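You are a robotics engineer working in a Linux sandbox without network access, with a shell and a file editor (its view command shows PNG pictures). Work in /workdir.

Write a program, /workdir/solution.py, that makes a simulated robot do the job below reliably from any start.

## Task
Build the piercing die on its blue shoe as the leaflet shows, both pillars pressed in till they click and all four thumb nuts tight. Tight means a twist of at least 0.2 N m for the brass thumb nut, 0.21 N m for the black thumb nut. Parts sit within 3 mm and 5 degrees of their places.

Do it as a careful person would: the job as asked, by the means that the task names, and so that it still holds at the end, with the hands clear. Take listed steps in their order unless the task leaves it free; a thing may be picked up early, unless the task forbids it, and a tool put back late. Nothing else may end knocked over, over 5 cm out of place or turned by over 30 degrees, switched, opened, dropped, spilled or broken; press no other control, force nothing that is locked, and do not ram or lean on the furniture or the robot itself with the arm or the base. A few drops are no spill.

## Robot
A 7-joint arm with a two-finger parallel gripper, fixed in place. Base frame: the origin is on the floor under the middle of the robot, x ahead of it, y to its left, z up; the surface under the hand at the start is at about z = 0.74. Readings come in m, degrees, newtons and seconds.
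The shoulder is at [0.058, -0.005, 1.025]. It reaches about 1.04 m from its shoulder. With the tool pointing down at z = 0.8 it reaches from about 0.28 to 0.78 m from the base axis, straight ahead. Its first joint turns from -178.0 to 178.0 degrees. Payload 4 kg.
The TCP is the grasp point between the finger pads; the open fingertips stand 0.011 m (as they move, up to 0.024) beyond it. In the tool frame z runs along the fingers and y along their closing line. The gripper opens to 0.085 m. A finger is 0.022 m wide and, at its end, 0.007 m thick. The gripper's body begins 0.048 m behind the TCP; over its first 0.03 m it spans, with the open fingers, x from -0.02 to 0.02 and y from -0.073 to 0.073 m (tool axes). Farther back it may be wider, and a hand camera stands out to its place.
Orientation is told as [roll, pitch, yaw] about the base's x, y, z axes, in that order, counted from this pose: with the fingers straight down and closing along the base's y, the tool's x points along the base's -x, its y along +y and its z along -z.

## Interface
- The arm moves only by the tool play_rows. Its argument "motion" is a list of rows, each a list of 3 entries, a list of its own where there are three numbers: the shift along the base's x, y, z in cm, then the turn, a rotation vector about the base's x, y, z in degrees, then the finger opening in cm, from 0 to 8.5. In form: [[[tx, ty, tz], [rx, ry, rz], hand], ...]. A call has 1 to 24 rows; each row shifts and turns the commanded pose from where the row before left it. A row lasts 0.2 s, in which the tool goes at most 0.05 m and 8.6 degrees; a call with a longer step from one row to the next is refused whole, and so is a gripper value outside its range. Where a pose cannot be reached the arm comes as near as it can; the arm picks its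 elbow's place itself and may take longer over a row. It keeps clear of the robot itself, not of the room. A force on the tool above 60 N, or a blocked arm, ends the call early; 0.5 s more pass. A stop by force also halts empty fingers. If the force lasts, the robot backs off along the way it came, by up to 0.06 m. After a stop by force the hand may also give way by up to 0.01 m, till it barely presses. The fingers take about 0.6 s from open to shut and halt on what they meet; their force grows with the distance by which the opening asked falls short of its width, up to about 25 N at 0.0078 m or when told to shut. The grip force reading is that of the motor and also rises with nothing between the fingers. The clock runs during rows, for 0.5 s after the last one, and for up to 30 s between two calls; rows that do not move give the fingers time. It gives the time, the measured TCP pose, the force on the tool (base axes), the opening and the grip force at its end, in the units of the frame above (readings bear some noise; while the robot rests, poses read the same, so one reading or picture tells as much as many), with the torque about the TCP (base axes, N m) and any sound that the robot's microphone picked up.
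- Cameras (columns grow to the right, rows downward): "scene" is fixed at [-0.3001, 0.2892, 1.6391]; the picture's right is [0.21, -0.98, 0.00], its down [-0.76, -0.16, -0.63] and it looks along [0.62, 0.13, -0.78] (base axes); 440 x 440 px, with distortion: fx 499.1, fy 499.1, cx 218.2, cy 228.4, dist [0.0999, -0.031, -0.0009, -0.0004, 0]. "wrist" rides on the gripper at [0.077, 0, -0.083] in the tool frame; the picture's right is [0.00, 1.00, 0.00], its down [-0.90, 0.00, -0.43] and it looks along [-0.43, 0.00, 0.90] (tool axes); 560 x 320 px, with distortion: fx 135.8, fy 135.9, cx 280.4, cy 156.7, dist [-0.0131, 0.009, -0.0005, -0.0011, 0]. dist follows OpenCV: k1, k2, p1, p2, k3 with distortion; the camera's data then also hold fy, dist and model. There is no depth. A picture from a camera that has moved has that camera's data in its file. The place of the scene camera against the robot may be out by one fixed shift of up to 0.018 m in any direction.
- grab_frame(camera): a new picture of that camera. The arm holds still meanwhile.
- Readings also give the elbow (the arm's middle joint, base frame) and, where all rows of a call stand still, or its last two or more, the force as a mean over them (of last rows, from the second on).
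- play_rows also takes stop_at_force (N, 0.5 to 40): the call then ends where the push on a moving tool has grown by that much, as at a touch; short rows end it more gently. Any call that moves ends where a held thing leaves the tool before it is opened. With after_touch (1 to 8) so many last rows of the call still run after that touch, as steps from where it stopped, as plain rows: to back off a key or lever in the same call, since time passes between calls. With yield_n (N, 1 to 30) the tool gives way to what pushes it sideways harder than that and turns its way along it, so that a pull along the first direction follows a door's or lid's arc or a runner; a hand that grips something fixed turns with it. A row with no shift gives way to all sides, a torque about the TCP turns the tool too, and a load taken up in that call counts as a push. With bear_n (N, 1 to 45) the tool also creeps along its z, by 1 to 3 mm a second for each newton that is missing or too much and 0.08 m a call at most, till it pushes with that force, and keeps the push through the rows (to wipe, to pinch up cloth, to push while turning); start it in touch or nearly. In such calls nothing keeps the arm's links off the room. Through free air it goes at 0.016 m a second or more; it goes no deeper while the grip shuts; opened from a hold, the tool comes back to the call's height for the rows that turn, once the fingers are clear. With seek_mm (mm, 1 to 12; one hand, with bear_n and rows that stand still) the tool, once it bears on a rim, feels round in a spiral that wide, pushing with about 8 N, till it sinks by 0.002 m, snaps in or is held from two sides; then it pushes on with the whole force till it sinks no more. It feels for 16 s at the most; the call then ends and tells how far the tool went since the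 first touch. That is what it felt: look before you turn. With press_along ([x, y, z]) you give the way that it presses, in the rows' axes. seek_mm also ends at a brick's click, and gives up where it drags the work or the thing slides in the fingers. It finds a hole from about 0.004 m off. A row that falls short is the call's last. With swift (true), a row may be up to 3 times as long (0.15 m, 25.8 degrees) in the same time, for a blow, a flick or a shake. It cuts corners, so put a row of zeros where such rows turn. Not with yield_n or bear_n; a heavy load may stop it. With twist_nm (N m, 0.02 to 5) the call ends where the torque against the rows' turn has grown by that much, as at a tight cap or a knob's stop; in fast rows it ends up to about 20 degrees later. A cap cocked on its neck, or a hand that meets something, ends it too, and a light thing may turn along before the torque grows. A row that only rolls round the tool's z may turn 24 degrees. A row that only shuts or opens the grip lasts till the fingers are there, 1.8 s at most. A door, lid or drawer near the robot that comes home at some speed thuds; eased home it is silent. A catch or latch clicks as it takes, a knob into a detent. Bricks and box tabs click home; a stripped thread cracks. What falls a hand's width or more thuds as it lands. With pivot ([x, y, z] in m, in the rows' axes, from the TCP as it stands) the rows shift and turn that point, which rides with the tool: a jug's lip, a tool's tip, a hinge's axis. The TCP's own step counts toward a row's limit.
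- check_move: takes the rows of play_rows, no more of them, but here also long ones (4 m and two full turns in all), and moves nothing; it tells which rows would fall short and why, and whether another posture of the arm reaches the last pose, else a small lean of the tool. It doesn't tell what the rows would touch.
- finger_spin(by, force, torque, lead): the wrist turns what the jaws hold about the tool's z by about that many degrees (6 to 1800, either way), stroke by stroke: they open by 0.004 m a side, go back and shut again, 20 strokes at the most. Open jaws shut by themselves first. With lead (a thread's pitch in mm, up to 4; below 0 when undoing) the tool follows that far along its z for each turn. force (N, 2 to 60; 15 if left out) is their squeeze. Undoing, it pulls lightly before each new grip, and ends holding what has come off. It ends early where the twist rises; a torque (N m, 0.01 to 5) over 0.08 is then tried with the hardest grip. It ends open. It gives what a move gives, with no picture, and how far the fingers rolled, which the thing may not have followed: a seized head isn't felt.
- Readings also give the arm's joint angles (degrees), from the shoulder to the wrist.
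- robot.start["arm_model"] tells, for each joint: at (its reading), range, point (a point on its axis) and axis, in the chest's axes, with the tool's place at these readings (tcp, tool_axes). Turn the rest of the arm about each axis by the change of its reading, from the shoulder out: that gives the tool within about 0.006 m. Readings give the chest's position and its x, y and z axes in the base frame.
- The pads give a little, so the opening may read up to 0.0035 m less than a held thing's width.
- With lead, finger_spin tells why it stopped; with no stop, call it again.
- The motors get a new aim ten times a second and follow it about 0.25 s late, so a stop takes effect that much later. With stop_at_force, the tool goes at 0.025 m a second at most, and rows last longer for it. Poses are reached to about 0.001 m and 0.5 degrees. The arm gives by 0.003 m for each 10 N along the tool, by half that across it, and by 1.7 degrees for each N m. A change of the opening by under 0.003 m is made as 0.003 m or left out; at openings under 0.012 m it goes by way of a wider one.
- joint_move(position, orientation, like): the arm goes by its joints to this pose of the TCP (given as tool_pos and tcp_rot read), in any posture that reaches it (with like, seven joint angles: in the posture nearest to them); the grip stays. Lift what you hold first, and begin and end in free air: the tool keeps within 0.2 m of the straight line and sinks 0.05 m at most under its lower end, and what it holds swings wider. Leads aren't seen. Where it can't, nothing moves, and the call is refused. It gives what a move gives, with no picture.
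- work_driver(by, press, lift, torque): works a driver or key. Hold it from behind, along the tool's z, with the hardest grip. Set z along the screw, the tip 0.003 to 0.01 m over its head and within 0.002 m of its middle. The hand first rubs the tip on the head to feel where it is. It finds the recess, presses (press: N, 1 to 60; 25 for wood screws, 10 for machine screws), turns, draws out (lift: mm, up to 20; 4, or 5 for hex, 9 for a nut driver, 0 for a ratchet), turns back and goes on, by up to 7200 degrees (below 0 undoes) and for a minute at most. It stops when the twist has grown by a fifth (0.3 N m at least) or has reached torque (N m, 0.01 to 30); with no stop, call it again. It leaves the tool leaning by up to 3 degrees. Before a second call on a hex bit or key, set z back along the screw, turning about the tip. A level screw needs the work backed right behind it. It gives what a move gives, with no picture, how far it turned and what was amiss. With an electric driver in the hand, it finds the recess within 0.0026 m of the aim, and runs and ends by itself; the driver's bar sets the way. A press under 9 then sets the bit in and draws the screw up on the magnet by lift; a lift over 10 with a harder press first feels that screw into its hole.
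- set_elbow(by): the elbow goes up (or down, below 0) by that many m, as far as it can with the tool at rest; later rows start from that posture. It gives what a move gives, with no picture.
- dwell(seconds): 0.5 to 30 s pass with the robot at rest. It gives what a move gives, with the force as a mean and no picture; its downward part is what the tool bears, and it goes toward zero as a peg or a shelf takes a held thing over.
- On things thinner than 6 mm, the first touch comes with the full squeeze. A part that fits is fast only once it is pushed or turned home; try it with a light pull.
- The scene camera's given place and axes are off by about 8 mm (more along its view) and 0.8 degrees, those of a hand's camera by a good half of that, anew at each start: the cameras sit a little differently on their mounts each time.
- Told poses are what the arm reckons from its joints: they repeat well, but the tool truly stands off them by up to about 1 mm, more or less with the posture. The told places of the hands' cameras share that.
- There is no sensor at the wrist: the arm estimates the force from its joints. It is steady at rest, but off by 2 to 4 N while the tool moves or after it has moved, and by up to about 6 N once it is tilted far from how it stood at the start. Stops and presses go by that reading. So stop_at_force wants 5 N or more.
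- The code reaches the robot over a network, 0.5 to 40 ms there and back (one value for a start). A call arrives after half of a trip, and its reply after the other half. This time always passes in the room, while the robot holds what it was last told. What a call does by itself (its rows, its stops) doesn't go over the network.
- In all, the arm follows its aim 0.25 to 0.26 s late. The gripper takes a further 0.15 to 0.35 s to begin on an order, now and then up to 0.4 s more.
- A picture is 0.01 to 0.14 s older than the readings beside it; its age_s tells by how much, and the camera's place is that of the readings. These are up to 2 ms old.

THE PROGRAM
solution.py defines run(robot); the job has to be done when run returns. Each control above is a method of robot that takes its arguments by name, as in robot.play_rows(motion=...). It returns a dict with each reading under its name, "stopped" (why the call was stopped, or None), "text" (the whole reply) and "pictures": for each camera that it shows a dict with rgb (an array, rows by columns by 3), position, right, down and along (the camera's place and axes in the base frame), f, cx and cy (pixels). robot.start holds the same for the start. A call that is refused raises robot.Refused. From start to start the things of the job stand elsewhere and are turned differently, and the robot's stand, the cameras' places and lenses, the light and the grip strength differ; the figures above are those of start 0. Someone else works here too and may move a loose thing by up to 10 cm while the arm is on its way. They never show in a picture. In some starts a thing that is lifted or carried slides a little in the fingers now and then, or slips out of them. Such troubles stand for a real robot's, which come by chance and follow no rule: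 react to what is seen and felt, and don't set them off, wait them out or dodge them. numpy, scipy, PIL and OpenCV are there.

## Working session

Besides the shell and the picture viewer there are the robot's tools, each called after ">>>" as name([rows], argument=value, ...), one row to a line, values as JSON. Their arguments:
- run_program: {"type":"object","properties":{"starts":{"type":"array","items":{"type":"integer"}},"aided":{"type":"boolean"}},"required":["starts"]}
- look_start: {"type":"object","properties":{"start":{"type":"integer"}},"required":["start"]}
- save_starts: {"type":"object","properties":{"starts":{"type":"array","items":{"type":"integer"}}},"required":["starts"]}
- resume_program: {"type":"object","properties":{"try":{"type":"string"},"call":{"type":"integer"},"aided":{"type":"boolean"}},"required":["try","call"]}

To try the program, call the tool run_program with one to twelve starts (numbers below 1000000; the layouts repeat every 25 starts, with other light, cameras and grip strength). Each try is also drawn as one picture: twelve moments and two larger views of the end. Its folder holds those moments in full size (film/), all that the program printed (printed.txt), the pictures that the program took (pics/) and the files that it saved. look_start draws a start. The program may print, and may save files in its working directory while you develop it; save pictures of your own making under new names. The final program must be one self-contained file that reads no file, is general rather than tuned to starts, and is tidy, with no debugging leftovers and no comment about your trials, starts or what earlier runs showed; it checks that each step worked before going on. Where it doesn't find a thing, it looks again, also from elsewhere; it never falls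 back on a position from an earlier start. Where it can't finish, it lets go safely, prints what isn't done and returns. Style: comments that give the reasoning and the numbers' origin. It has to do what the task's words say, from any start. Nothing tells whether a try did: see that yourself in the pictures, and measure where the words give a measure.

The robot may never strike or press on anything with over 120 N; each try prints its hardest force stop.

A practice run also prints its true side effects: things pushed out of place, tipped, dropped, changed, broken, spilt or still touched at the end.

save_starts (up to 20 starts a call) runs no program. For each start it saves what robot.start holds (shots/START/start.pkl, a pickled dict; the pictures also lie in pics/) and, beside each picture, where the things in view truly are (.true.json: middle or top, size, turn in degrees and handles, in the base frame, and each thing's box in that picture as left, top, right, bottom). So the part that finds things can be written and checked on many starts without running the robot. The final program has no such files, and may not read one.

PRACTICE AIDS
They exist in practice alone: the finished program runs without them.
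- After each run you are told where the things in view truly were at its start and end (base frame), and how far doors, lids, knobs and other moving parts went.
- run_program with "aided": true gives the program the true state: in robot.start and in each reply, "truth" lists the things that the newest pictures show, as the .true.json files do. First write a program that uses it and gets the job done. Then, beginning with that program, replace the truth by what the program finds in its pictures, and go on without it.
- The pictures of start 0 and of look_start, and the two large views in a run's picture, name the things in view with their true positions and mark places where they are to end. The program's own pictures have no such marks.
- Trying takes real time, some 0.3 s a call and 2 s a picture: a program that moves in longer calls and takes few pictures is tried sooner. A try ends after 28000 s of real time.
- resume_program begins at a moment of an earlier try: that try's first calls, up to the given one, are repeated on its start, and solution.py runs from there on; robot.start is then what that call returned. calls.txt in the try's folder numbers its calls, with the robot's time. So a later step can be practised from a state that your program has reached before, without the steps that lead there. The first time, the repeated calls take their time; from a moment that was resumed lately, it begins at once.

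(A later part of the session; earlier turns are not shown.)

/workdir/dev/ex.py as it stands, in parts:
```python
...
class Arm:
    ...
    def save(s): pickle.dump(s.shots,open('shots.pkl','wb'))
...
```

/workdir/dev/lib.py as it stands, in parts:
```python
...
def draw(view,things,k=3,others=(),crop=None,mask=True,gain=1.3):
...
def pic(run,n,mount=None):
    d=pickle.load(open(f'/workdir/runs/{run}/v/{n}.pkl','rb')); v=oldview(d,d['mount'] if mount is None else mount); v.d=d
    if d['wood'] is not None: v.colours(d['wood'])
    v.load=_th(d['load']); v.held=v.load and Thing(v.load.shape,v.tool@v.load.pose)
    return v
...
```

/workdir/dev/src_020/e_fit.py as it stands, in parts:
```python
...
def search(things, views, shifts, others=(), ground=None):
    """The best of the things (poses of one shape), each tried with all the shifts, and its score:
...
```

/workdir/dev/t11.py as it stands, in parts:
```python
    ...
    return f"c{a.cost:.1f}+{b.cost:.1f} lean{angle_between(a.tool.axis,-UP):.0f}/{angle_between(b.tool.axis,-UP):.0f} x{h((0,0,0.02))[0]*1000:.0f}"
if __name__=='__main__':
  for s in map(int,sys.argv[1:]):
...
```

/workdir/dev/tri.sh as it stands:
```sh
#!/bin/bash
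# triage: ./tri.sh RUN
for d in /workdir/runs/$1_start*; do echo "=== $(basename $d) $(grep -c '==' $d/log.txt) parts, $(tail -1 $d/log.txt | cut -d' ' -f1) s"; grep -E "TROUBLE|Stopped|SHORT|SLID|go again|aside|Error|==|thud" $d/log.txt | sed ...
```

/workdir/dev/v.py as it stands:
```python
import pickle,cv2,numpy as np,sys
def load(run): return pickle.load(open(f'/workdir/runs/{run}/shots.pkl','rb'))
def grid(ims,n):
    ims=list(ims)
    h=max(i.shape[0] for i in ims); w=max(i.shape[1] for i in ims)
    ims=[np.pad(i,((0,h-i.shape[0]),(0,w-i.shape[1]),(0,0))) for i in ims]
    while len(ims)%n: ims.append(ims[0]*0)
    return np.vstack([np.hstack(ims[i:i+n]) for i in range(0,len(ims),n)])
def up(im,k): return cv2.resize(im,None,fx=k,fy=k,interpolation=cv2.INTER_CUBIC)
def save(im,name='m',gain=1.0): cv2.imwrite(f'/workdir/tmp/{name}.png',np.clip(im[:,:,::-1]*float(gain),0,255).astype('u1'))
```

>>> run_program(starts=[0,1,2,3,4,5,6,7,8,9,11,12])

```text
start 0: the program ran to its end; ended at 1391 s after 704 calls; force stops 0; side effects: none; picture: runs/024_start0/film.png
truly, at the start (base frame, m): die spring middle [0.554, 0.414, 0.779], turned 138.0 degrees; die spring middle [0.662, 0.174, 0.779], turned 73.0 degrees; die block middle [0.09, 0.631, 0.76], turned -66.0 degrees; stripper plate middle [0.073, 0.524, 0.758], turned -54.0 degrees; punch holder middle [0.252, 0.308, 0.775], turned -55.0 degrees; shank plate middle [0.48, 0.197, 0.779], turned 15.0 degrees; stop pin middle [0.301, 0.612, 0.785], turned -45.0 degrees; die button middle [0.561, 0.298, 0.76], turned -165.0 degrees; piercing punch middle [0.152, 0.661, 0.785], turned -45.0 degrees; die button middle [0.304, 0.352, 0.76], turned -65.0 degrees; piercing punch middle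 [0.194, 0.619, 0.785], turned -45.0 degrees; die button middle [0.699, 0.276, 0.76], turned 59.0 degrees; piercing punch middle [0.237, 0.576, 0.785], turned -45.0 degrees; guide pillar middle [0.205, 0.707, 0.825], turned -45.0 degrees; guide pillar middle [0.255, 0.658, 0.825], turned -45.0 degrees; brass thumb nut middle [0.556, 0.062, 0.759], turned 163.0 degrees
truly, at the end (base frame, m): die spring middle [0.314, 0.485, 0.807], turned 154.0 degrees; die spring middle [0.455, 0.343, 0.807], turned 123.0 degrees; die block middle [0.386, 0.414, 0.782], turned -45.0 degrees; stripper plate middle [0.385, 0.413, 0.796], turned -45.0 degrees; punch holder middle [0.385, 0.414, 0.857], turned -45.0 degrees; shank plate middle [0.48, 0.197, 0.779], turned 16.0 degrees; piercing punch middle [0.367, 0.432, 0.829], turned -45.0 degrees; piercing punch middle [0.385, 0.414, 0.829], turned -15.0 degrees; piercing punch middle [0.191, 0.376, 0.757], turned 110.0 degrees; guide pillar middle [0.315, 0.485, 0.818], turned -64.0 degrees; guide pillar middle [0.456, 0.343, 0.818], turned -83.0 degrees; brass thumb nut middle [0.42, 0.378, 0.81], turned -26.0 degrees; brass thumb nut middle [0.35, 0.449, 0.81], turned -48.0 degrees; black thumb nut middle [0.58, 0.238, 0.759], turned -88.0 degrees; die shoe middle [0.385, 0.414, 0.781], turned -45.0 degrees; die parts board middle [0.35, 0.378, 0.761], turned -45.0 degrees
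15 built

start 1: the program ran to its end; ended at 716 s after 389 calls; force stops 0; side effects: none; picture: runs/024_start1/film.png
truly, at the start (base frame, m): die spring middle [0.426, 0.242, 0.779], turned -126.0 degrees; die spring middle [0.67, 0.293, 0.779], turned -33.0 degrees; die block middle [0.134, 0.525, 0.76], turned -77.0 degrees; stripper plate middle [0.045, 0.461, 0.758], turned -64.0 degrees; punch holder middle [0.274, 0.274, 0.775], turned 121.0 degrees; shank plate middle [0.441, 0.1, 0.779], turned 121.0 degrees; stop pin middle [0.301, 0.612, 0.785], turned -45.0 degrees; die button middle [0.54, 0.409, 0.76], turned -73.0 degrees; piercing punch middle [0.152, 0.661, 0.785], turned -45.0 degrees; die button middle [0.712, 0.209, 0.76], turned -10.0 degrees; piercing punch middle [0.194, 0.619, 0.785], turned -45.0 degrees; die button middle [0.571, 0.186, 0.76], turned 168.0 degrees; piercing punch middle [0.237, 0.576, 0.785], turned -45.0 degrees; guide pillar middle [0.205, 0.707, 0.825], turned -45.0 degrees; guide pillar middle [0.255, 0.658, 0.825], turned -45.0 degrees; brass thumb nut middle [0.529, 0.048, 0.759], turned 93.0 degrees
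truly, at the end (base frame, m): die spring middle [0.426, 0.242, 0.779], turned -126.0 degrees; die spring middle [0.67, 0.293, 0.779], turned -33.0 degrees; die block middle [0.385, 0.413, 0.782], turned -45.0 degrees; stripper plate middle [0.045, 0.461, 0.758], turned -64.0 degrees; punch holder middle [0.274, 0.274, 0.775], turned 121.0 degrees; shank plate middle [0.441, 0.1, 0.779], turned 121.0 degrees; stop pin middle [0.408, 0.436, 0.777], turned -89.0 degrees; die button middle [0.486, 0.419, 0.76], turned -74.0 degrees; piercing punch middle [0.152, 0.661, 0.785], turned -45.0 degrees; die button middle [0.712, 0.209, 0.76], turned -10.0 degrees; piercing punch middle [0.194, 0.619, 0.785], turned -45.0 degrees; die button middle [0.367, 0.434, 0.793], turned -114.0 degrees; piercing punch middle [0.237, 0.576, 0.785], turned -45.0 degrees; guide pillar middle [0.205, 0.707, 0.825], turned -45.0 degrees; guide pillar middle [0.255, 0.658, 0.825], turned -45.0 degrees; brass thumb nut middle [0.529, 0.048, 0.759], turned 93.0 degrees
2 built

start 2: the program ran to its end; ended at 1506 s after 725 calls; force stops 0; side effects: none; picture: runs/024_start2/film.png
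truly, at the start (base frame, m): die spring middle [0.583, 0.143, 0.779], turned 48.0 degrees; die spring middle [0.813, 0.314, 0.755], turned -50.0 degrees; die block middle [0.165, 0.491, 0.76], turned 4.0 degrees; stripper plate middle [0.203, 0.669, 0.755], turned 67.0 degrees; punch holder middle [0.411, 0.315, 0.775], turned 134.0 degrees; shank plate middle [0.569, 0.067, 0.779], turned -45.0 degrees; stop pin middle [0.407, 0.576, 0.785], turned -45.0 degrees; die button middle [0.347, 0.25, 0.76], turned -167.0 degrees; piercing punch middle [0.258, 0.626, 0.785], turned -45.0 degrees; die button middle [0.467, 0.116, 0.76], turned -127.0 degrees; piercing punch middle [0.301, 0.583, 0.785], turned -45.0 degrees; die button middle [0.678, 0.344, 0.76], turned 1.0 degrees; piercing punch middle [0.343, 0.541, 0.785], turned -45.0 degrees; guide pillar middle [0.311, 0.672, 0.825], turned -45.0 degrees; guide pillar middle [0.361, 0.622, 0.825], turned -45.0 degrees; brass thumb nut middle [0.658, 0.389, 0.759], turned 153.0 degrees
truly, at the end (base frame, m): die spring middle [0.421, 0.45, 0.807], turned 79.0 degrees; die spring middle [0.562, 0.308, 0.807], turned -102.0 degrees; die block middle [0.491, 0.379, 0.782], turned -45.0 degrees; stripper plate middle [0.492, 0.378, 0.796], turned -45.0 degrees; punch holder middle [0.491, 0.379, 0.857], turned 135.0 degrees; shank plate middle [0.569, 0.067, 0.779], turned -45.0 degrees; piercing punch middle [0.605, 0.505, 0.745], turned 70.0 degrees; piercing punch middle [0.509, 0.361, 0.829], turned -139.0 degrees; piercing punch middle [0.473, 0.398, 0.829], turned -123.0 degrees; guide pillar middle [0.562, 0.308, 0.818], turned -91.0 degrees; guide pillar middle [0.421, 0.449, 0.818], turned -60.0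 degrees; brass thumb nut middle [0.527, 0.343, 0.81], turned -63.0 degrees; black thumb nut middle [0.556, 0.438, 0.759], turned 58.0 degrees; black thumb nut middle [0.795, 0.204, 0.759], turned -50.0 degrees; die parts board middle [0.456, 0.343, 0.761], turned -45.0 degrees; die shoe middle [0.492, 0.379, 0.781], turned -45.0 degrees
15 built

start 3: the program ran to its end; ended at 1788 s after 825 calls; force stops 0; side effects: none; picture: runs/024_start3/film.png
truly, at the start (base frame, m): die spring middle [0.501, -0.261, 0.779], turned -37.0 degrees; die spring middle [0.609, -0.225, 0.779], turned 43.0 degrees; die block middle [0.347, 0.221, 0.76], turned -164.0 degrees; stripper plate middle [0.329, 0.131, 0.758], turned -4.0 degrees; punch holder middle [0.355, -0.08, 0.775], turned -90.0 degrees; shank plate middle [0.35, -0.355, 0.779], turned -90.0 degrees; stop pin middle [0.595, 0.12, 0.785], turned -90.0 degrees; die button middle [0.611, -0.087, 0.76], turned 102.0 degrees; piercing punch middle [0.525, 0.26, 0.785], turned -90.0 degrees; die button middle [0.648, -0.163, 0.76], turned 127.0 degrees; piercing punch middle [0.525, 0.2, 0.785], turned -90.0 degrees; die button middle [0.352, -0.227, 0.76], turned -72.0 degrees; piercing punch middle [0.525, 0.14, 0.785], turned -90.0 degrees; guide pillar middle [0.595, 0.255, 0.825], turned -90.0 degrees; guide pillar middle [0.595, 0.185, 0.825], turned -90.0 degrees; brass thumb nut middle [0.305, -0.243, 0.759], turned 9.0 degrees
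truly, at the end (base frame, m): die spring middle [0.514, -0.179, 0.807], turned -8.0 degrees; die spring middle [0.516, 0.021, 0.807], turned 58.0 degrees; die block middle [0.515, -0.079, 0.782], turned 90.0 degrees; stripper plate middle [0.516, -0.08, 0.796], turned -90.0 degrees; punch holder middle [0.516, -0.08, 0.857], turned -90.0 degrees; shank plate middle [0.35, -0.355, 0.779], turned -90.0 degrees; piercing punch middle [0.515, -0.054, 0.829], turned 179.0 degrees; piercing punch middle [0.533, -0.096, 0.856], turned -152.0 degrees; piercing punch middle [0.665, -0.148, 0.745], turned -130.0 degrees; guide pillar middle [0.515, 0.02, 0.818], turned -120.0 degrees; guide pillar middle [0.515, -0.18, 0.818], turned -119.0 degrees; brass thumb nut middle [0.515, -0.03, 0.81], turned -163.0 degrees; brass thumb nut middle [0.515, -0.13, 0.81], turned -113.0 degrees; black thumb nut middle [0.474, -0.392, 0.759], turned 151.0 degrees; black thumb nut middle [0.604, -0.302, 0.759], turned -123.0 degrees; die shoe middle [0.515, -0.08, 0.781], turned -90.0 degrees
14 built

start 4: the program ran to its end; ended at 1314 s after 662 calls; force stops 0; side effects: none; picture: runs/024_start4/film.png
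truly, at the start (base frame, m): die spring middle [0.628, -0.123, 0.779], turned 90.0 degrees; die spring middle [0.627, -0.247, 0.779], turned 17.0 degrees; die block middle [0.369, 0.084, 0.76], turned 84.0 degrees; stripper plate middle [0.33, 0.221, 0.758], turned -160.0 degrees; punch holder middle [0.385, -0.2, 0.775], turned 75.0 degrees; shank plate middle [0.35, -0.405, 0.779], turned -90.0 degrees; stop pin middle [0.595, 0.07, 0.785], turned -90.0 degrees; die button middle [0.512, -0.282, 0.76], turned -13.0 degrees; piercing punch middle [0.525, 0.21, 0.785], turned -90.0 degrees; die button middle [0.545, -0.401, 0.76], turned -45.0 degrees; piercing punch middle [0.525, 0.15, 0.785], turned -90.0 degrees; die button middle [0.458, -0.366, 0.76], turned -127.0 degrees; piercing punch middle [0.525, 0.09, 0.785], turned -90.0 degrees; guide pillar middle [0.595, 0.205, 0.825], turned -90.0 degrees; guide pillar middle [0.595, 0.135, 0.825], turned -90.0 degrees; brass thumb nut middle [0.281, -0.421, 0.759], turned -69.0 degrees
truly, at the end (base frame, m): die spring middle [0.516, -0.03, 0.807], turned 109.0 degrees; die spring middle [0.516, -0.23, 0.807], turned 17.0 degrees; die block middle [0.515, -0.129, 0.782], turned -90.0 degrees; stripper plate middle [0.515, -0.13, 0.796], turned 90.0 degrees; punch holder middle [0.515, -0.13, 0.857], turned 90.0 degrees; shank plate middle [0.516, -0.129, 0.88], turned -90.0 degrees; piercing punch middle [0.587, -0.105, 0.77], turned 54.0 degrees; guide pillar middle [0.515, -0.23, 0.818], turned -134.0 degrees; guide pillar middle [0.515, -0.03, 0.818], turned -105.0 degrees; black thumb nut middle [0.515, -0.08, 0.879], turned -150.0 degrees; black thumb nut middle [0.515, -0.18, 0.879], turned 40.0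 degrees; die parts board middle [0.465, -0.13, 0.761], turned -90.0 degrees; die shoe middle [0.515, -0.13, 0.781], turned -90.0 degrees
19 built

start 5: the program ran to its end; ended at 2074 s after 1044 calls; force stops 0; side effects: none; picture: runs/024_start5/film.png
truly, at the start (base frame, m): die spring middle [0.571, -0.398, 0.779], turned -76.0 degrees; die spring middle [0.367, -0.294, 0.779], turned -71.0 degrees; die block middle [0.408, 0.087, 0.76], turned -2.0 degrees; stripper plate middle [0.369, 0.2, 0.758], turned -91.0 degrees; punch holder middle [0.348, -0.14, 0.775], turned 87.0 degrees; shank plate middle [0.35, -0.405, 0.779], turned -90.0 degrees; stop pin middle [0.595, 0.07, 0.785], turned -90.0 degrees; die button middle [0.464, -0.372, 0.76], turned -126.0 degrees; piercing punch middle [0.525, 0.21, 0.785], turned -90.0 degrees; die button middle [0.586, -0.446, 0.76], turned 126.0 degrees; piercing punch middle [0.525, 0.15, 0.785], turned -90.0 degrees; die button middle [0.667, -0.372, 0.748], turned 87.0 degrees; piercing punch middle [0.525, 0.09, 0.785], turned -90.0 degrees; guide pillar middle [0.595, 0.205, 0.825], turned -90.0 degrees; guide pillar middle [0.595, 0.135, 0.825], turned -90.0 degrees; brass thumb nut middle [0.629, -0.31, 0.759], turned -112.0 degrees
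truly, at the end (base frame, m): die spring middle [0.571, -0.398, 0.779], turned -76.0 degrees; die spring middle [0.367, -0.294, 0.779], turned -71.0 degrees; die block middle [0.511, -0.129, 0.782], turned -92.0 degrees; stripper plate middle [0.512, -0.129, 0.796], turned -92.0 degrees; punch holder middle [0.348, -0.14, 0.775], turned 87.0 degrees; shank plate middle [0.35, -0.405, 0.779], turned -90.0 degrees; stop pin middle [0.544, -0.13, 0.777], turned -152.0 degrees; piercing punch middle [0.525, 0.21, 0.785], turned -90.0 degrees; piercing punch middle [0.525, 0.15, 0.785], turned -90.0 degrees; piercing punch middle [0.525, 0.09, 0.785], turned -90.0 degrees; guide pillar middle [0.477, -0.203, 0.784], turned -129.0 degrees; guide pillar middle [0.515, -0.029, 0.818], turned -106.0 degrees; brass thumb nut middle [0.513, -0.079, 0.81], turned 47.0 degrees; brass thumb nut middle [0.51, -0.179, 0.81], turned -129.0 degrees; black thumb nut middle [0.54, -0.463, 0.759], turned 15.0 degrees; black thumb nut middle [0.628, -0.256, 0.759], turned 13.0 degrees
9 built

start 6: the program ran to its end; ended at 1357 s after 694 calls; force stops 0; side effects: none; picture: runs/024_start6/film.png
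truly, at the start (base frame, m): die spring middle [0.464, -0.49, 0.779], turned -124.0 degrees; die spring middle [0.689, -0.408, 0.755], turned 89.0 degrees; die block middle [0.463, 0.085, 0.76], turned 80.0 degrees; stripper plate middle [0.521, 0.268, 0.758], turned -165.0 degrees; punch holder middle [0.355, -0.083, 0.775], turned -76.0 degrees; shank plate middle [0.291, -0.403, 0.779], turned -85.0 degrees; stop pin middle [0.595, 0.07, 0.785], turned -90.0 degrees; die button middle [0.518, -0.381, 0.76], turned -143.0 degrees; piercing punch middle [0.525, 0.21, 0.785], turned -90.0 degrees; die button middle [0.613, -0.193, 0.76], turned -41.0 degrees; piercing punch middle [0.525, 0.15, 0.785], turned -90.0 degrees; die button middle [0.365, -0.447, 0.76], turned 37.0 degrees; piercing punch middle [0.525, 0.09, 0.785], turned -90.0 degrees; guide pillar middle [0.595, 0.205, 0.825], turned -90.0 degrees; guide pillar middle [0.595, 0.135, 0.825], turned -90.0 degrees; brass thumb nut middle [0.301, -0.236, 0.759], turned 9.0 degrees
truly, at the end (base frame, m): die spring middle [0.515, -0.03, 0.807], turned -78.0 degrees; die spring middle [0.515, -0.229, 0.807], turned 48.0 degrees; die block middle [0.515, -0.129, 0.782], turned 90.0 degrees; stripper plate middle [0.515, -0.129, 0.796], turned 90.0 degrees; punch holder middle [0.515, -0.129, 0.857], turned -90.0 degrees; shank plate middle [0.516, -0.129, 0.88], turned -90.0 degrees; guide pillar middle [0.515, -0.229, 0.818], turned -134.0 degrees; guide pillar middle [0.516, -0.029, 0.818], turned -104.0 degrees; black thumb nut middle [0.516, -0.079, 0.879], turned 24.0 degrees; black thumb nut middle [0.515, -0.179, 0.879], turned 159.0 degrees; die parts board middle [0.465, -0.129, 0.761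], turned -90.0 degrees; die shoe middle [0.515, -0.129, 0.781], turned -90.0 degrees
19 built

start 7: the program ran to its end; ended at 419 s after 186 calls; force stops 0; side effects: none; picture: runs/024_start7/film.png
truly, at the start (base frame, m): die spring middle [0.768, 0.288, 0.779], turned 156.0 degrees; die spring middle [0.585, 0.418, 0.779], turned -97.0 degrees; die block middle [0.059, 0.601, 0.76], turned 74.0 degrees; stripper plate middle [0.117, 0.444, 0.758], turned -63.0 degrees; punch holder middle [0.308, 0.336, 0.775], turned -45.0 degrees; shank plate middle [0.523, 0.099, 0.779], turned 138.0 degrees; stop pin middle [0.336, 0.647, 0.785], turned -45.0 degrees; die button middle [0.272, 0.464, 0.76], turned -19.0 degrees; piercing punch middle [0.187, 0.696, 0.785], turned -45.0 degrees; die button middle [0.438, 0.315, 0.76], turned 167.0 degrees; piercing punch middle [0.23, 0.654, 0.785], turned -45.0 degrees; die button middle [0.524, 0.265, 0.76], turned 32.0 degrees; piercing punch middle [0.272, 0.612, 0.785], turned -45.0 degrees; guide pillar middle [0.24, 0.742, 0.825], turned -45.0 degrees; guide pillar middle [0.29, 0.693, 0.825], turned -45.0 degrees; brass thumb nut middle [0.45, 0.204, 0.759], turned 156.0 degrees
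truly, at the end (base frame, m): die spring middle [0.768, 0.289, 0.779], turned 156.0 degrees; die spring middle [0.585, 0.418, 0.779], turned -97.0 degrees; die block middle [0.059, 0.601, 0.76], turned 74.0 degrees; stripper plate middle [0.117, 0.444, 0.758], turned -63.0 degrees; punch holder middle [0.308, 0.336, 0.775], turned -45.0 degrees; shank plate middle [0.523, 0.099, 0.779], turned 138.0 degrees; stop pin middle [0.438, 0.474, 0.781], turned -44.0 degrees; die button middle [0.272, 0.464, 0.76], turned -19.0 degrees; piercing punch middle [0.187, 0.697, 0.785], turned -45.0 degrees; die button middle [0.438, 0.315, 0.76], turned 167.0 degrees; piercing punch middle [0.23, 0.654, 0.785], turned -45.0 degrees; die button middle [0.524, 0.265, 0.76], turned 32.0 degrees; piercing punch middle [0.272, 0.612, 0.785], turned -45.0 degrees; guide pillar middle [0.24, 0.742, 0.825], turned -45.0 degrees; guide pillar middle [0.29, 0.693, 0.825], turned -45.0 degrees; brass thumb nut middle [0.45, 0.204, 0.759], turned 156.0 degrees
0 built

start 8: the program ran to its end; ended at 2206 s after 1112 calls; force stops 0; side effects: none; picture: runs/024_start8/film.png
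truly, at the start (base frame, m): die spring middle [0.559, -0.28, 0.779], turned 19.0 degrees; die spring middle [0.641, -0.232, 0.779], turned -3.0 degrees; die block middle [0.347, 0.25, 0.76], turned 175.0 degrees; stripper plate middle [0.44, 0.367, 0.758], turned 5.0 degrees; punch holder middle [0.332, 0.061, 0.775], turned 94.0 degrees; shank plate middle [0.384, -0.317, 0.779], turned 100.0 degrees; stop pin middle [0.595, 0.17, 0.785], turned -90.0 degrees; die button middle [0.664, -0.332, 0.748], turned 90.0 degrees; piercing punch middle [0.525, 0.31, 0.785], turned -90.0 degrees; die button middle [0.528, -0.224, 0.76], turned -175.0 degrees; piercing punch middle [0.525, 0.25, 0.785], turned -90.0 degrees; die button middle [0.413, -0.079, 0.76], turned -90.0 degrees; piercing punch middle [0.525, 0.19, 0.785], turned -90.0 degrees; guide pillar middle [0.595, 0.305, 0.825], turned -90.0 degrees; guide pillar middle [0.595, 0.235, 0.825], turned -90.0 degrees; brass thumb nut middle [0.459, 0.127, 0.759], turned 129.0 degrees
truly, at the end (base frame, m): die spring middle [0.515, 0.07, 0.807], turned 63.0 degrees; die spring middle [0.515, -0.129, 0.807], turned 1.0 degrees; die block middle [0.515, -0.03, 0.782], turned 90.0 degrees; stripper plate middle [0.515, -0.03, 0.796], turned -90.0 degrees; punch holder middle [0.515, -0.03, 0.857], turned -90.0 degrees; shank plate middle [0.384, -0.317, 0.779], turned 100.0 degrees; piercing punch middle [0.478, -0.237, 0.757], turned 34.0 degrees; piercing punch middle [0.515, -0.004, 0.829], turned -60.0 degrees; piercing punch middle [0.515, -0.029, 0.829], turned -150.0 degrees; guide pillar middle [0.515, 0.07, 0.818], turned -106.0 degrees; guide pillar middle [0.515, -0.13, 0.818], turned -136.0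 degrees; brass thumb nut middle [0.515, 0.02, 0.81], turned -144.0 degrees; brass thumb nut middle [0.515, -0.08, 0.81], turned -3.0 degrees; black thumb nut middle [0.489, -0.406, 0.759], turned 2.0 degrees; black thumb nut middle [0.615, -0.119, 0.759], turned 86.0 degrees; die shoe middle [0.515, -0.03, 0.781], turned -90.0 degrees
15 built

start 9: the program ran to its end; ended at 1750 s after 838 calls; force stops 0; side effects: none; picture: runs/024_start9/film.png
truly, at the start (base frame, m): die spring middle [0.565, -0.477, 0.779], turned -22.0 degrees; die spring middle [0.64, -0.141, 0.779], turned -76.0 degrees; die block middle [0.431, 0.072, 0.76], turned 17.0 degrees; stripper plate middle [0.324, 0.184, 0.758], turned -146.0 degrees; punch holder middle [0.355, -0.13, 0.775], turned -90.0 degrees; shank plate middle [0.397, -0.412, 0.779], turned -26.0 degrees; stop pin middle [0.595, 0.07, 0.785], turned -90.0 degrees; die button middle [0.495, -0.437, 0.76], turned 106.0 degrees; piercing punch middle [0.525, 0.21, 0.785], turned -90.0 degrees; die button middle [0.402, -0.331, 0.76], turned -165.0 degrees; piercing punch middle [0.525, 0.15, 0.785], turned -90.0 degrees; die button middle [0.398, -0.497, 0.76], turned -27.0 degrees; piercing punch middle [0.525, 0.09, 0.785], turned -90.0 degrees; guide pillar middle [0.595, 0.205, 0.825], turned -90.0 degrees; guide pillar middle [0.595, 0.135, 0.825], turned -90.0 degrees; brass thumb nut middle [0.497, -0.478, 0.759], turned 110.0 degrees
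truly, at the end (base frame, m): die spring middle [0.565, -0.477, 0.779], turned -22.0 degrees; die spring middle [0.64, -0.141, 0.779], turned -76.0 degrees; die block middle [0.516, -0.13, 0.782], turned -90.0 degrees; stripper plate middle [0.516, -0.129, 0.796], turned 90.0 degrees; punch holder middle [0.355, -0.13, 0.775], turned -90.0 degrees; shank plate middle [0.397, -0.412, 0.779], turned -26.0 degrees; stop pin middle [0.547, -0.13, 0.777], turned -146.0 degrees; piercing punch middle [0.525, 0.21, 0.785], turned -90.0 degrees; piercing punch middle [0.525, 0.15, 0.785], turned -90.0 degrees; piercing punch middle [0.525, 0.09, 0.785], turned -90.0 degrees; guide pillar middle [0.474, -0.215, 0.784], turned 68.0 degrees; guide pillar middle [0.515, -0.03, 0.818], turned -104.0 degrees; brass thumb nut middle [0.515, -0.08, 0.81], turned -85.0 degrees; brass thumb nut middle [0.515, -0.18, 0.81], turned 84.0 degrees; black thumb nut middle [0.621, -0.257, 0.759], turned -49.0 degrees; black thumb nut middle [0.423, -0.212, 0.759], turned 54.0 degrees
9 built

start 11: the program ran to its end; ended at 1330 s after 684 calls; force stops 0; side effects: none; picture: runs/024_start11/film.png
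truly, at the start (base frame, m): die spring middle [0.428, -0.124, 0.779], turned 90.0 degrees; die spring middle [0.535, -0.193, 0.779], turned -67.0 degrees; die block middle [0.423, 0.422, 0.76], turned 174.0 degrees; stripper plate middle [0.308, 0.329, 0.758], turned 85.0 degrees; punch holder middle [0.367, 0.091, 0.775], turned -93.0 degrees; shank plate middle [0.424, -0.283, 0.779], turned 5.0 degrees; stop pin middle [0.595, 0.27, 0.785], turned -90.0 degrees; die button middle [0.619, 0.115, 0.76], turned 100.0 degrees; piercing punch middle [0.525, 0.41, 0.785], turned -90.0 degrees; die button middle [0.434, -0.072, 0.76], turned 151.0 degrees; piercing punch middle [0.525, 0.35, 0.785], turned -90.0 degrees; die button middle [0.301, -0.234, 0.76], turned 83.0 degrees; piercing punch middle [0.525, 0.29, 0.785], turned -90.0 degrees; guide pillar middle [0.595, 0.405, 0.825], turned -90.0 degrees; guide pillar middle [0.595, 0.335, 0.825], turned -90.0 degrees; brass thumb nut middle [0.661, -0.281, 0.75], turned -111.0 degrees
truly, at the end (base frame, m): die spring middle [0.515, 0.17, 0.807], turned 121.0 degrees; die spring middle [0.514, -0.03, 0.807], turned -52.0 degrees; die block middle [0.515, 0.07, 0.782], turned -90.0 degrees; stripper plate middle [0.515, 0.07, 0.796], turned 90.0 degrees; punch holder middle [0.515, 0.071, 0.857], turned -90.0 degrees; shank plate middle [0.515, 0.07, 0.88], turned 90.0 degrees; guide pillar middle [0.515, -0.03, 0.818], turned -121.0 degrees; guide pillar middle [0.515, 0.17, 0.818], turned -111.0 degrees; brass thumb nut middle [0.515, 0.02, 0.81], turned -2.0 degrees; brass thumb nut middle [0.515, 0.12, 0.81], turned 52.0 degrees; black thumb nut middle [0.515, 0.121, 0.879], turned 4.0 degrees;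 black thumb nut middle [0.515, 0.021, 0.879], turned -105.0 degrees; die shoe middle [0.515, 0.07, 0.781], turned -90.0 degrees; die parts board middle [0.465, 0.07, 0.761], turned -90.0 degrees; piercing die leaflet middle [0.768, 0.035, 0.873], turned -89.0 degrees
19 built

start 12: the program ran to its end; ended at 351 s after 163 calls; force stops 0; side effects: none; picture: runs/024_start12/film.png
truly, at the start (base frame, m): die spring middle [0.584, 0.385, 0.779], turned 179.0 degrees; die spring middle [0.73, 0.269, 0.779], turned -10.0 degrees; die block middle [0.173, 0.59, 0.76], turned -45.0 degrees; stripper plate middle [0.059, 0.563, 0.758], turned 119.0 degrees; punch holder middle [0.313, 0.296, 0.775], turned -66.0 degrees; shank plate middle [0.537, 0.077, 0.779], turned -127.0 degrees; stop pin middle [0.336, 0.647, 0.785], turned -45.0 degrees; die button middle [0.592, 0.313, 0.76], turned -83.0 degrees; piercing punch middle [0.187, 0.697, 0.785], turned -45.0 degrees; die button middle [0.457, 0.173, 0.76], turned 32.0 degrees; piercing punch middle [0.23, 0.654, 0.785], turned -45.0 degrees; die button middle [0.526, 0.164, 0.76], turned 134.0 degrees; piercing punch middle [0.272, 0.612, 0.785], turned -45.0 degrees; guide pillar middle [0.24, 0.742, 0.825], turned -45.0 degrees; guide pillar middle [0.29, 0.693, 0.825], turned -45.0 degrees; brass thumb nut middle [0.167, 0.375, 0.759], turned -79.0 degrees
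truly, at the end (base frame, m): die spring middle [0.584, 0.385, 0.779], turned 179.0 degrees; die spring middle [0.73, 0.269, 0.779], turned -10.0 degrees; die block middle [0.173, 0.59, 0.76], turned -45.0 degrees; stripper plate middle [0.059, 0.563, 0.758], turned 120.0 degrees; punch holder middle [0.313, 0.296, 0.775], turned -66.0 degrees; shank plate middle [0.537, 0.077, 0.779], turned -127.0 degrees; stop pin middle [0.441, 0.468, 0.781], turned -45.0 degrees; die button middle [0.592, 0.313, 0.76], turned -83.0 degrees; piercing punch middle [0.187, 0.697, 0.785], turned -45.0 degrees; die button middle [0.457, 0.173, 0.76], turned 32.0 degrees; piercing punch middle [0.23, 0.654, 0.785], turned -45.0 degrees; die button middle [0.526, 0.164, 0.76], turned 134.0 degrees; piercing punch middle [0.272, 0.612, 0.785], turned -45.0 degrees; guide pillar middle [0.24, 0.742, 0.825], turned -45.0 degrees; guide pillar middle [0.29, 0.693, 0.825], turned -45.0 degrees; brass thumb nut middle [0.167, 0.375, 0.759], turned -79.0 degrees
0 built
```

```bash
cd /workdir; ./dev/tri.sh 024 120 16
```

```text
=== 024_start0 16 parts, 1391 s
195 [95|27] == 2 die button -26.0
214 [105|30] slide 0.53 0.46 [-0.1 -0.   4.7] 15 SLID
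715 [366|59] == 10 die spring -100.0
729 [375|61]    < play_rows thud row 6: the held thing left the tool
731 [375|61] TROUBLE the arm was held up (row 6: the held thing left the tool
848 [440|80] == 12 punch holder 0.0
867 [450|83] slide 0.57 0.26 [-1. -0. 10.] 0 SLID
886 [460|84] == 13 piercing punch -26.0
904 [470|87] slide 0.5 0.43 [-5.4  0.   1.8] 9 SLID
955 [489|88] TROUBLE it is not home
1058 [548|104] == 15 piercing punch 26.0
1103 [571|115] aside piercing punch 0.3 6.6 lean 5 35 wrist 34 -87 tilt 45
1153 [593|120] aside piercing punch 0.1 6.6 lean 6 35 wrist -51 -87 tilt 45
1381 [700|164] Stopped: no piercing punch is to be seen. 
=== 024_start1 3 parts, 716 s
165 [85|24] == 2 die button -26.0
177 [91|25] TROUBLE the fingers did not close on it squarely
234 [122|36] slide 0.5 0.43 [ 0.6 -0.   4.3] 27 SLID
280 [145|38] TROUBLE it is not home
314 [164|41] aside die button 0.0 0.0 lean 0 0 wrist 50 0 tilt 0
397 [211|57] slide 0.5 0.43 [0.2 0.  4.6] 21 SLID
420 [227|58] TROUBLE it is not home
456 [246|61] aside die button 0.0 0.0 lean 0 0 wrist -70 0 tilt 0
461 [249|62] TROUBLE it is no longer where it was
496 [268|65] aside die button 0.0 0.0 lean 0 0 wrist -70 0 tilt 0
501 [271|66] TROUBLE it is no longer where it was
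537 [290|69] aside die button 0.0 0.0 lean 0 0 wrist -70 0 tilt 0
541 [293|70] TROUBLE it is no longer where it was
578 [312|73] aside die button 0.0 0.0 lean 0 0 wrist -70 0 tilt 0
583 [315|74] TROUBLE it is no longer where it was
619 [334|77] aside die button 0.0 0.0 lean 0 0 wrist -70 0 tilt 0
=== 024_start11 19 parts, 1330 s
442 [235|44] == 7 brass thumb nut 50.0
442 [235|44] aside brass thumb nut 0.5 0.5 lean 7 20 wrist 28 -36 tilt 0
=== 024_start12 1 parts, 351 s
109 [48|19] == 0 stop pin 0.0
130 [58|22] slide 0.49 0.28 [-6.   0.   6.9] 24 SLID
167 [72|23] TROUBLE it is not home
342 [159|62] Stopped: no stop pin is to be seen. 
=== 024_start2 16 parts, 1506 s
173 [76|26] == 1 die block 0.0
194 [87|29] slide 0.55 0.42 [-0.9 -0.   2.4] 4 SLID
493 [253|50] == 7 brass thumb nut 50.0
493 [253|50] aside brass thumb nut 0.5 0.0 lean 0 0 wrist -2 0 tilt 0
875 [442|79] == 13 piercing punch -26.0
941 [463|83] slide 0.29 0.15 [-11.3   0.   -1.8] 21 SLID
984 [475|84] == 14 piercing punch 0.0
1006 [486|87] slide 0.38 0.32 [-6.9  0.   0.7] 12 SLID
1027 [495|88] == 15 piercing punch 26.0
1120 [527|92] TROUBLE it is not home
1181 [557|103] TROUBLE the fingers have no room to take it
1224 [577|111] TROUBLE the fingers have no room to take it
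1263 [597|119] TROUBLE the fingers have no room to take it
1302 [617|127] TROUBLE the fingers have no room to take it
1340 [637|135] TROUBLE the fingers have no room to take it
1379 [657|143] TROUBLE the fingers have no room to take it
=== 024_start3 15 parts, 1788 s
95 [41|16] == 0 stop pin 0.0
113 [51|19] slide 0.5 0.42 [-2.2  0.  -0.2] 15 SLID
217 [77|21] TROUBLE it does not go in
296 [118|35] slide 0.46 0.38 [-3.3 -0.   0.6] 15 SLID
337 [126|36] slide 0.53 0.43 [ 0.7 -0.   1.3] 6 SLID
481 [223|53] == 5 stripper plate 0.0
501 [234|56] slide 0.5 0.43 [-0.8 -0.   2.7] 2 SLID
1050 [511|89] == 14 piercing punch 0.0
1068 [521|92] slide 0.44 0.33 [-7.2 -0.   1.1] 15 SLID
1115 [540|93] TROUBLE it is not home
1220 [581|104]    < play_rows thud None
1222 [582|105] slide 0.36 0.3 [-8.5  0.  -1.3] 18 SLID
1271 [601|106] TROUBLE it is not home
1350 [638|120] TROUBLE the fingers have no room to take it
1413 [664|131] TROUBLE the fingers have no room to take it
1476 [690|142] TROUBLE the fingers have no room to take it
=== 024_start4 19 parts, 1314 s
216 [111|31] == 3 die button 0.0
236 [122|34] slide 0.52 0.42 [-1.8 -0.   4.8] 30 SLID
809 [415|71] == 13 piercing punch -26.0
828 [425|74] slide 0.4 0.32 [-8.2  0.   2.2] 15 SLID
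=== 024_start5 10 parts, 2074 s
215 [111|31] == 3 die button 0.0
231 [119|33] TROUBLE it slipped out of the fingers
293 [151|44] slide 0.53 0.4 [-1.6  0.   5.4] 30 SLID
313 [165|45] == 4 die button 26.0
313 [165|45] aside die button 1.2 2.9 lean 24 46 wrist 34 -43 tilt 24
368 [195|52] TROUBLE it slipped out of the fingers
418 [224|62] TROUBLE it slipped out of the fingers
473 [255|73] slide 0.44 0.36 [-1.5  0.   3.9] 9 SLID
494 [269|74] == 5 stripper plate 0.0
512 [279|76] TROUBLE the arm was held up (row 4: the held thing left the tool
592 [326|91] == 6 brass thumb nut -50.0
719 [379|94] TROUBLE it is not on its stud
789 [420|98] == 7 brass thumb nut 50.0
789 [420|98] aside brass thumb nut 0.7 1.2 lean 14 60 wrist 35 117 tilt 0
965 [496|106] TROUBLE it is not on its stud
1074 [558|114] == 9 guide pillar 100.0
=== 024_start6 19 parts, 1357 s
300 [162|42] == 5 stripper plate 0.0
300 [162|42] aside stripper plate 1.9 0.2 lean 10 10 wrist -19 -73 tilt 0
=== 024_start7 1 parts, 419 s
130 [55|22] == 0 stop pin 0.0
150 [65|25] slide 0.46 0.3 [-6.1 -0.   7.5] 24 SLID
188 [80|26] TROUBLE it is not home
410 [182|71] Stopped: no stop pin is to be seen. 
=== 024_start8 16 parts, 2206 s
224 [102|33] == 2 die button -26.0
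243 [112|36] slide 0.51 0.43 [ 2.4 -0.   1.2] 21 SLID
266 [128|37] TROUBLE it is not home
300 [147|40] aside die button 0.0 0.0 lean 0 0 wrist 60 0 tilt 0
311 [155|42] TROUBLE it slipped out of the fingers
346 [174|45] aside die button 0.0 0.0 lean 0 0 wrist -60 0 tilt 0
357 [180|46] TROUBLE the fingers did not close on it squarely
393 [199|49] aside die button 0.1 0.0 lean 0 0 wrist 90 0 tilt 0
506 [262|66] == 3 die button 0.0
506 [262|66] aside die button 1.6 2.4 lean 34 36 wrist 40 -21 tilt 24
576 [294|74] slide 0.5 0.42 [ 2.2 -0.   0.5] 18 SLID
614 [311|75] TROUBLE it is not home
648 [330|78] aside die button 0.0 0.0 lean 0 0 wrist 3 0 tilt 0
709 [368|91] aside die button 0.1 2.6 lean 7 56 wrist -11 -98 tilt 24
816 [420|103] == 4 die button 26.0
816 [420|103] aside die button 0.2 2.7 lean 11 56 wrist 4 -60 tilt 24
=== 024_start9 10 parts, 1750 s
116 [47|19] == 0 stop pin 0.0
137 [58|22] slide 0.47 0.4 [-2.5 -0.   0.1] 15 SLID
500 [250|47] == 7 brass thumb nut 50.0
500 [250|47] aside brass thumb nut 1.0 1.8 lean 53 13 wrist 94 0 tilt 27
750 [369|60] == 9 guide pillar 100.0
797 [396|64] TROUBLE it is not home
832 [414|67] TROUBLE the arm was held up
945 [466|90] TROUBLE it is no longer where it was
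1057 [518|113] TROUBLE it is no longer where it was
1171 [570|136] TROUBLE it is no longer where it was
1285 [622|159] TROUBLE it is no longer where it was
1399 [674|182] TROUBLE it is no longer where it was
1514 [726|205] TROUBLE it is no longer where it was
1629 [778|228] TROUBLE it is no longer where it was
1741 [830|251] TROUBLE it is no longer where it was
1747 [834|251] Stopped: guide pillar: it is no longer where it was. 
```

```bash
cd /workdir; cat dev/t13.py; cat dev/lib.py | head -70
```

```text
from lib import *
import sys
r=sys.argv[1]; ns=[int(x) for x in sys.argv[2].split(',')]; half=int(sys.argv[3]) if len(sys.argv)>3 else 80
ims=[]
for n in ns:
    v=pic(r,n); w=world_at(r,n)
    ctr=v.held.middle if v.held else w.shoe.pose((0,0,.02))
    th=([v.held] if v.held else [])
    if len(sys.argv)>4: th=th+w.built+w.loose+[w.shoe]
    im=draw(v,th,3,crop=(ctr,half),mask=False,others=th).copy(); cv2.putText(im,str(n),(5,20),0,.7,(255,255,0),2); ims.append(im)
save(grid(ims,3))
import glob,pickle,time,json,sys,os
sys.path.insert(0,'/workdir/dev')
for _f in sorted(glob.glob('/workdir/dev/src/[a-r]_*.py')): exec(compile(open(_f).read(),_f,'exec'))
from v import grid,up,save,load
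def oldview(s,mount=np.zeros(9)):
    r=s['read']; T=Pose(r['tool_pos'],Rotation.from_euler('xyz',r['tcp_rot'],degrees=True).as_matrix()@TOOL_DOWN)
    return View(s,T,r['width'],mount)
def draw(view,things,k=3,others=(),crop=None,mask=True,gain=1.3):
    im=np.clip(up(view.rgb,k)*gain,0,255).astype('u1').copy()
    if mask:
        for c in cv2.findContours(cv2.resize(view.free,None,fx=k,fy=k,interpolation=cv2.INTER_NEAREST),cv2.RETR_LIST,cv2.CHAIN_APPROX_SIMPLE)[0]: cv2.polylines(im,[c],True,(255,0,255),1)
    for t in things:
        P,T,vis=t.shape.outline(t.pose.inv()(view.camera.p)[None]); W=t.pose(P[0,vis[0]])
        for o in others:
            if o is not t: W=W[~o.hides(view.camera.p,W+unit(view.camera.p-W)*MM)]
        for u in view.project(W):
            if abs(u).max()<2000: cv2.circle(im,tuple(np.round(((u+.5)*k-.5)*16).astype(int)),14,(0,255,0),-1,cv2.LINE_AA,4)
    if crop is not None:
        c=np.round((view.project(crop[0])+.5)*k).astype(int); h=crop[1]*k
        im=np.pad(im,((h,h),(h,h),(0,0))); c=np.clip(c,0,[im.shape[1]-2*h,im.shape[0]-2*h]); im=im[c[1]:c[1]+2*h,c[0]:c[0]+2*h]
    return im
def truth(s):
    out=[]
    for k in (s%25,s%25+25):
        for c in('scene','wrist'):
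            f=f'/workdir/shots/{k}/pics/000_{c}.true.json'
            if os.path.exists(f):
                for t in json.load(open(f))['things']:
                    if not any(t['name']==o['name'] and np.linalg.norm(np.subtract(t['centre'],o['centre']))<0.006 for o in out): out.append(t)
    return out
def true_shoe(s):
    pin=[t for t in truth(s) if t['name']=='stop pin'][0]
    return (level(pin['centre'],pin['yaw'])@Pose([0.2,-0.08,0])).at_height(0.774)

def survey_of(run):
    S=load(run); c=pickle.load(open(f'/workdir/runs/{run}/cal2.pkl','rb'))
    return [oldview(s,c['mount']) for s in S],Thing(SHOE,Pose(c['p'],c['R'])),S
RUNS=['014_start0']+[f'015_start{i}' for i in (1,2,3,4,30,6,7)]+['014_start8']+[f'015_start{i}' for i in (9,10,11,12)]
def start_of(r): return int(r.split('start')[1])
DEBUG=False
SH={s.name:s for s in [SHOE,BOARD,RACK,LEAFLET]+[x[0] for x in STEPS]}
def _th(d): return d and Thing(SH[d[0]],Pose(d[1],d[2]))
def pic(run,n,mount=None):
    d=pickle.load(open(f'/workdir/runs/{run}/v/{n}.pkl','rb')); v=oldview(d,d['mount'] if mount is None else mount); v.d=d
    if d['wood'] is not None: v.colours(d['wood'])
    v.load=_th(d['load']); v.held=v.load and Thing(v.load.shape,v.tool@v.load.pose)
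    return v
def world_at(run,n):
    W=pic(run,n).d['world']; f=[_th(x) for x in W['fixed']]; w=World(f[0]); w.board,w.rack,w.leaflet=f[1:]
    w.built=[_th(x) for x in W['built']]; w.loose=[_th(x) for x in W['loose']]
    if w.rack: w.map_ground()
    return w
```

```bash
cd /workdir/dev; cat > t17.py <<'E'
"""montage of carried pictures: t17.py RUN filter [part]"""
from lib import *
import re
def carried(run):
    for d in sorted(glob.glob(f'/workdir/runs/{run}_start*')):
        for l in open(d+'/log.txt'):
            m=re.match(r'\d+ \[\d+\|(\d+)\] slide (.*)',l)
            if m: yield os.path.basename(d),int(m[1])-1,m[2]
if __name__=='__main__':
    ims=[]
    for r,n,txt in carried(sys.argv[1]):
        if 'SLID' not in txt: continue
        v=pic(r,n)
        if not re.search(sys.argv[2],v.held.shape.name): continue
        a=draw(v,[v.held],4,crop=(v.held.middle,32),mask=False,gain=1.1).copy()
        cv2.putText(a,f'{r[9:]}:{n} {txt.split("]")[1].split()[0]}',(3,16),0,.55,(255,255,0),2); ims.append(a)
    save(grid(ims,6))
E
python3 t17.py 024 'pin|button|punch$'
```

```text
(no output)
```

View /workdir/tmp/m.png

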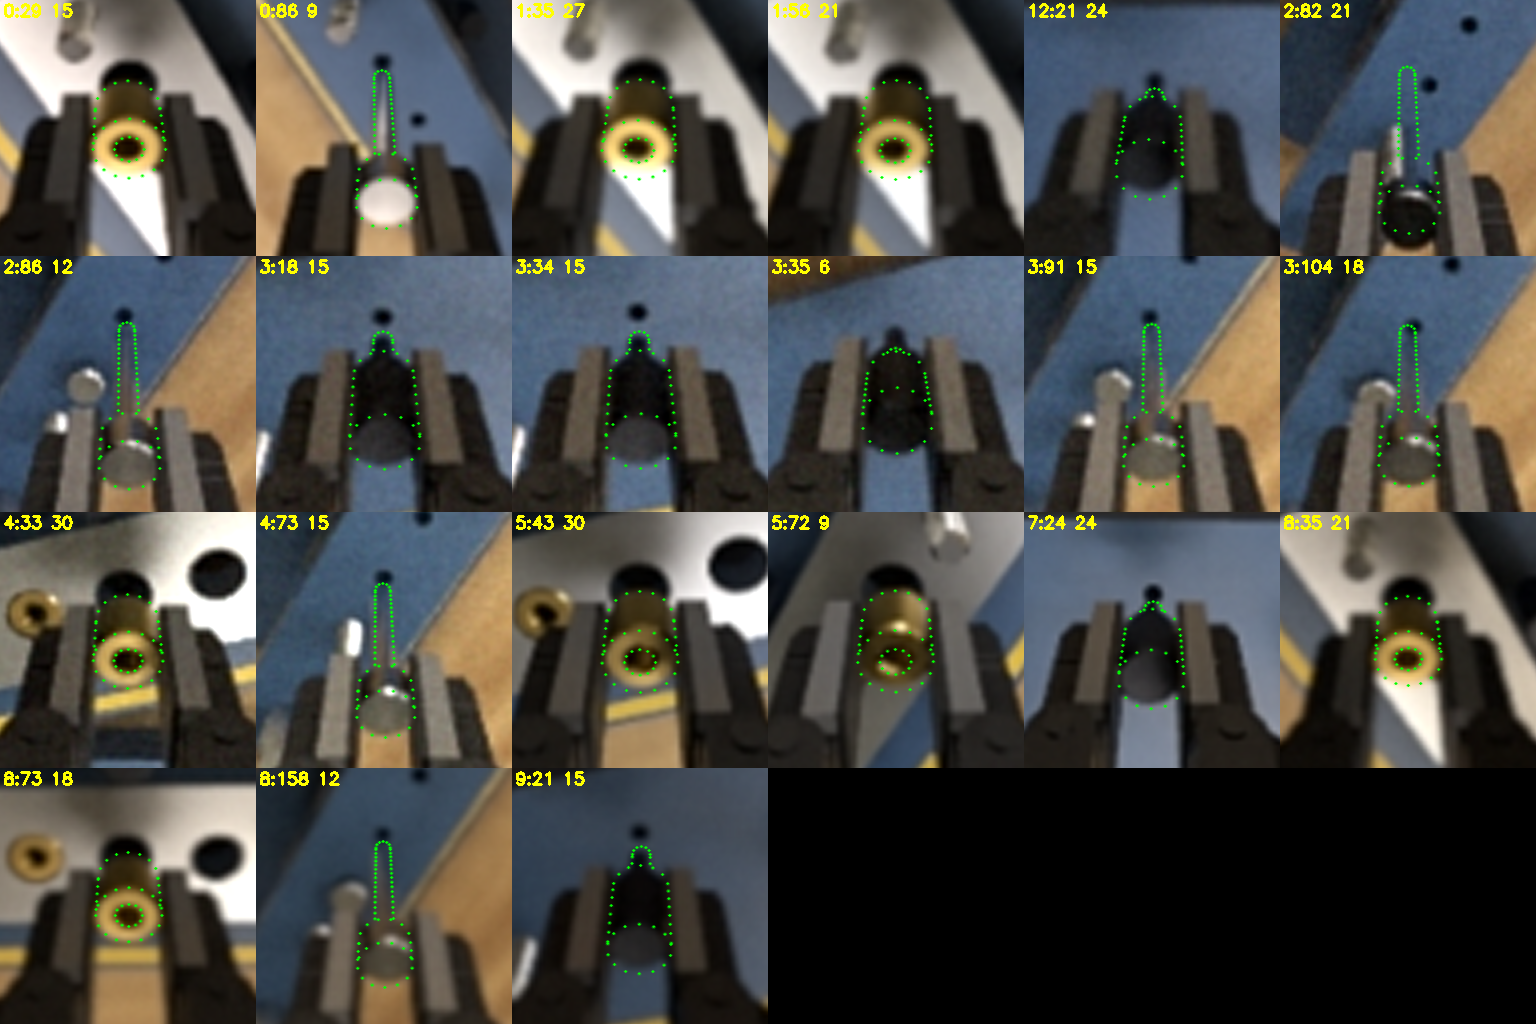

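```bash
cd /workdir/dev; python3 - <<'E'
from lib import *
ims=[]
for r,ns in (('024_start12',(20,21)),('024_start7',(23,24)),('024_start2',(81,82))):
    for n in ns:
        v=pic(r,n); c=v.tool((0,0,0.02))
        a=draw(v,[v.held],5,crop=(c,42),mask=False,gain=1.8).copy(); ims.append(a)
        ims.append(draw(v,[],5,crop=(c,42),mask=False,gain=1.8).copy())
save(grid(ims,4))
E
grep -A14 "== 0" ../runs/024_start12/log.txt | cut -c1-140;  grep -A24 "== 13" ../runs/024_start2/log.txt | cut -c1-140
```

```text
109 [48|19] == 0 stop pin 0.0
109 [48|19] plan stop pin 0.2 0.2 lean 10 10 wrist 9 -7
117 [51|20] take [-0.4 -0.6  0. ] joints [ 62.  56. -12.  50.   9.  64.   4.]
123 [54|20] grip 0.014 [ 0.7 -0.2 -0.3]
123 [55|21] gauge [1.  0.1 0. ] 0.0 0.36
130 [58|22] slide 0.49 0.28 [-6.   0.   6.9] 24 SLID
130 [58|22] gauge [-5.1 -0.   8.6] 23.1 0.7
130 [58|22] aim [ 0.1  0.6 -1. ] 0.1 0.81 [(22.9)]
137 [63|22] down 6.8 [-0.2  0.3] [-1.  0.  2.]
155 [64|22] seek 0.7 [0.8 2.8] None
158 [68|23] aim [-0.1  1.  -0.9] -0.0 0.98 [(0.0)]
158 [68|23] seated 0.15 [-0.5  0.5 16. ] 0.0
167 [72|23] touched -8.6
167 [72|23] TROUBLE it is not home
190 [83|26] shoe [0.6 0.2 0. ] -0.0 0.46
875 [442|79] == 13 piercing punch -26.0
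875 [442|79] plan piercing punch 0.0 0.1 lean 0 0 wrist -2 -59
882 [445|80] take [ 0.1 -0.   0. ] joints [ 54.  50. -18.  60.  15.  72. -11.]
887 [448|80] grip 0.0129 [0.1 0.2 0.1]
887 [449|81] gauge [0.7 0.4 0. ] 0.1 0.95
894 [452|82] slide 0.32 0.28 [2.  0.  1.8] 6 
894 [452|82] gauge [-0.  -0.8  0. ] 0.0 0.82
894 [452|82] aim [-0.4  0.7 -0.1] 0.16 0.65 [(0.2)]
900 [456|82] down 55.5 [0.  0.3] [-1. -1. -1.]
917 [457|82] seek 53.1 [0.8 0.5] None
936 [459|82] seek 49.7 [7.2 3.9] None
941 [463|83] slide 0.29 0.15 [-11.3   0.   -1.8] 21 SLID
941 [463|83] gauge [-10.6   0.1  -1. ] 20.0 0.65
941 [463|83] aim [-0.5  0.6 -0.1] 0.1 0.76 [(19.0)]
948 [468|83] down 48.9 [ 1.5 -0.1] [-0. -2. -2.]
965 [469|83] seek 46.8 [ 1.4 -0.7] None
981 [471|83] seek 2.0 [ 1.1 -0.9] stopped in row 3: it sank and bears again, or is held from two sides; the commanded pose is now the measur
984 [475|84] aim [-0.4  0.9 -0.1] 0.03 0.72 [(0.0)]
984 [475|84] seated 0.52 [ 0.5 -0.5  2. ] 0.0
984 [475|84] == 14 piercing punch 0.0
984 [475|84] plan piercing punch 0.0 0.1 lean 0 0 wrist 3 -57
990 [478|85] take [0.5 0.2 0. ] joints [ 65.  57. -22.  45.  18.  80.  -6.]
996 [481|85] grip 0.0129 [ 0.1 -0.3 -0.2]
996 [482|86] gauge [ 1.1 -0.1 -0. ] 0.0 0.9
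1006 [486|87] slide 0.38 0.32 [-6.9  0.   0.7] 12 SLID
```

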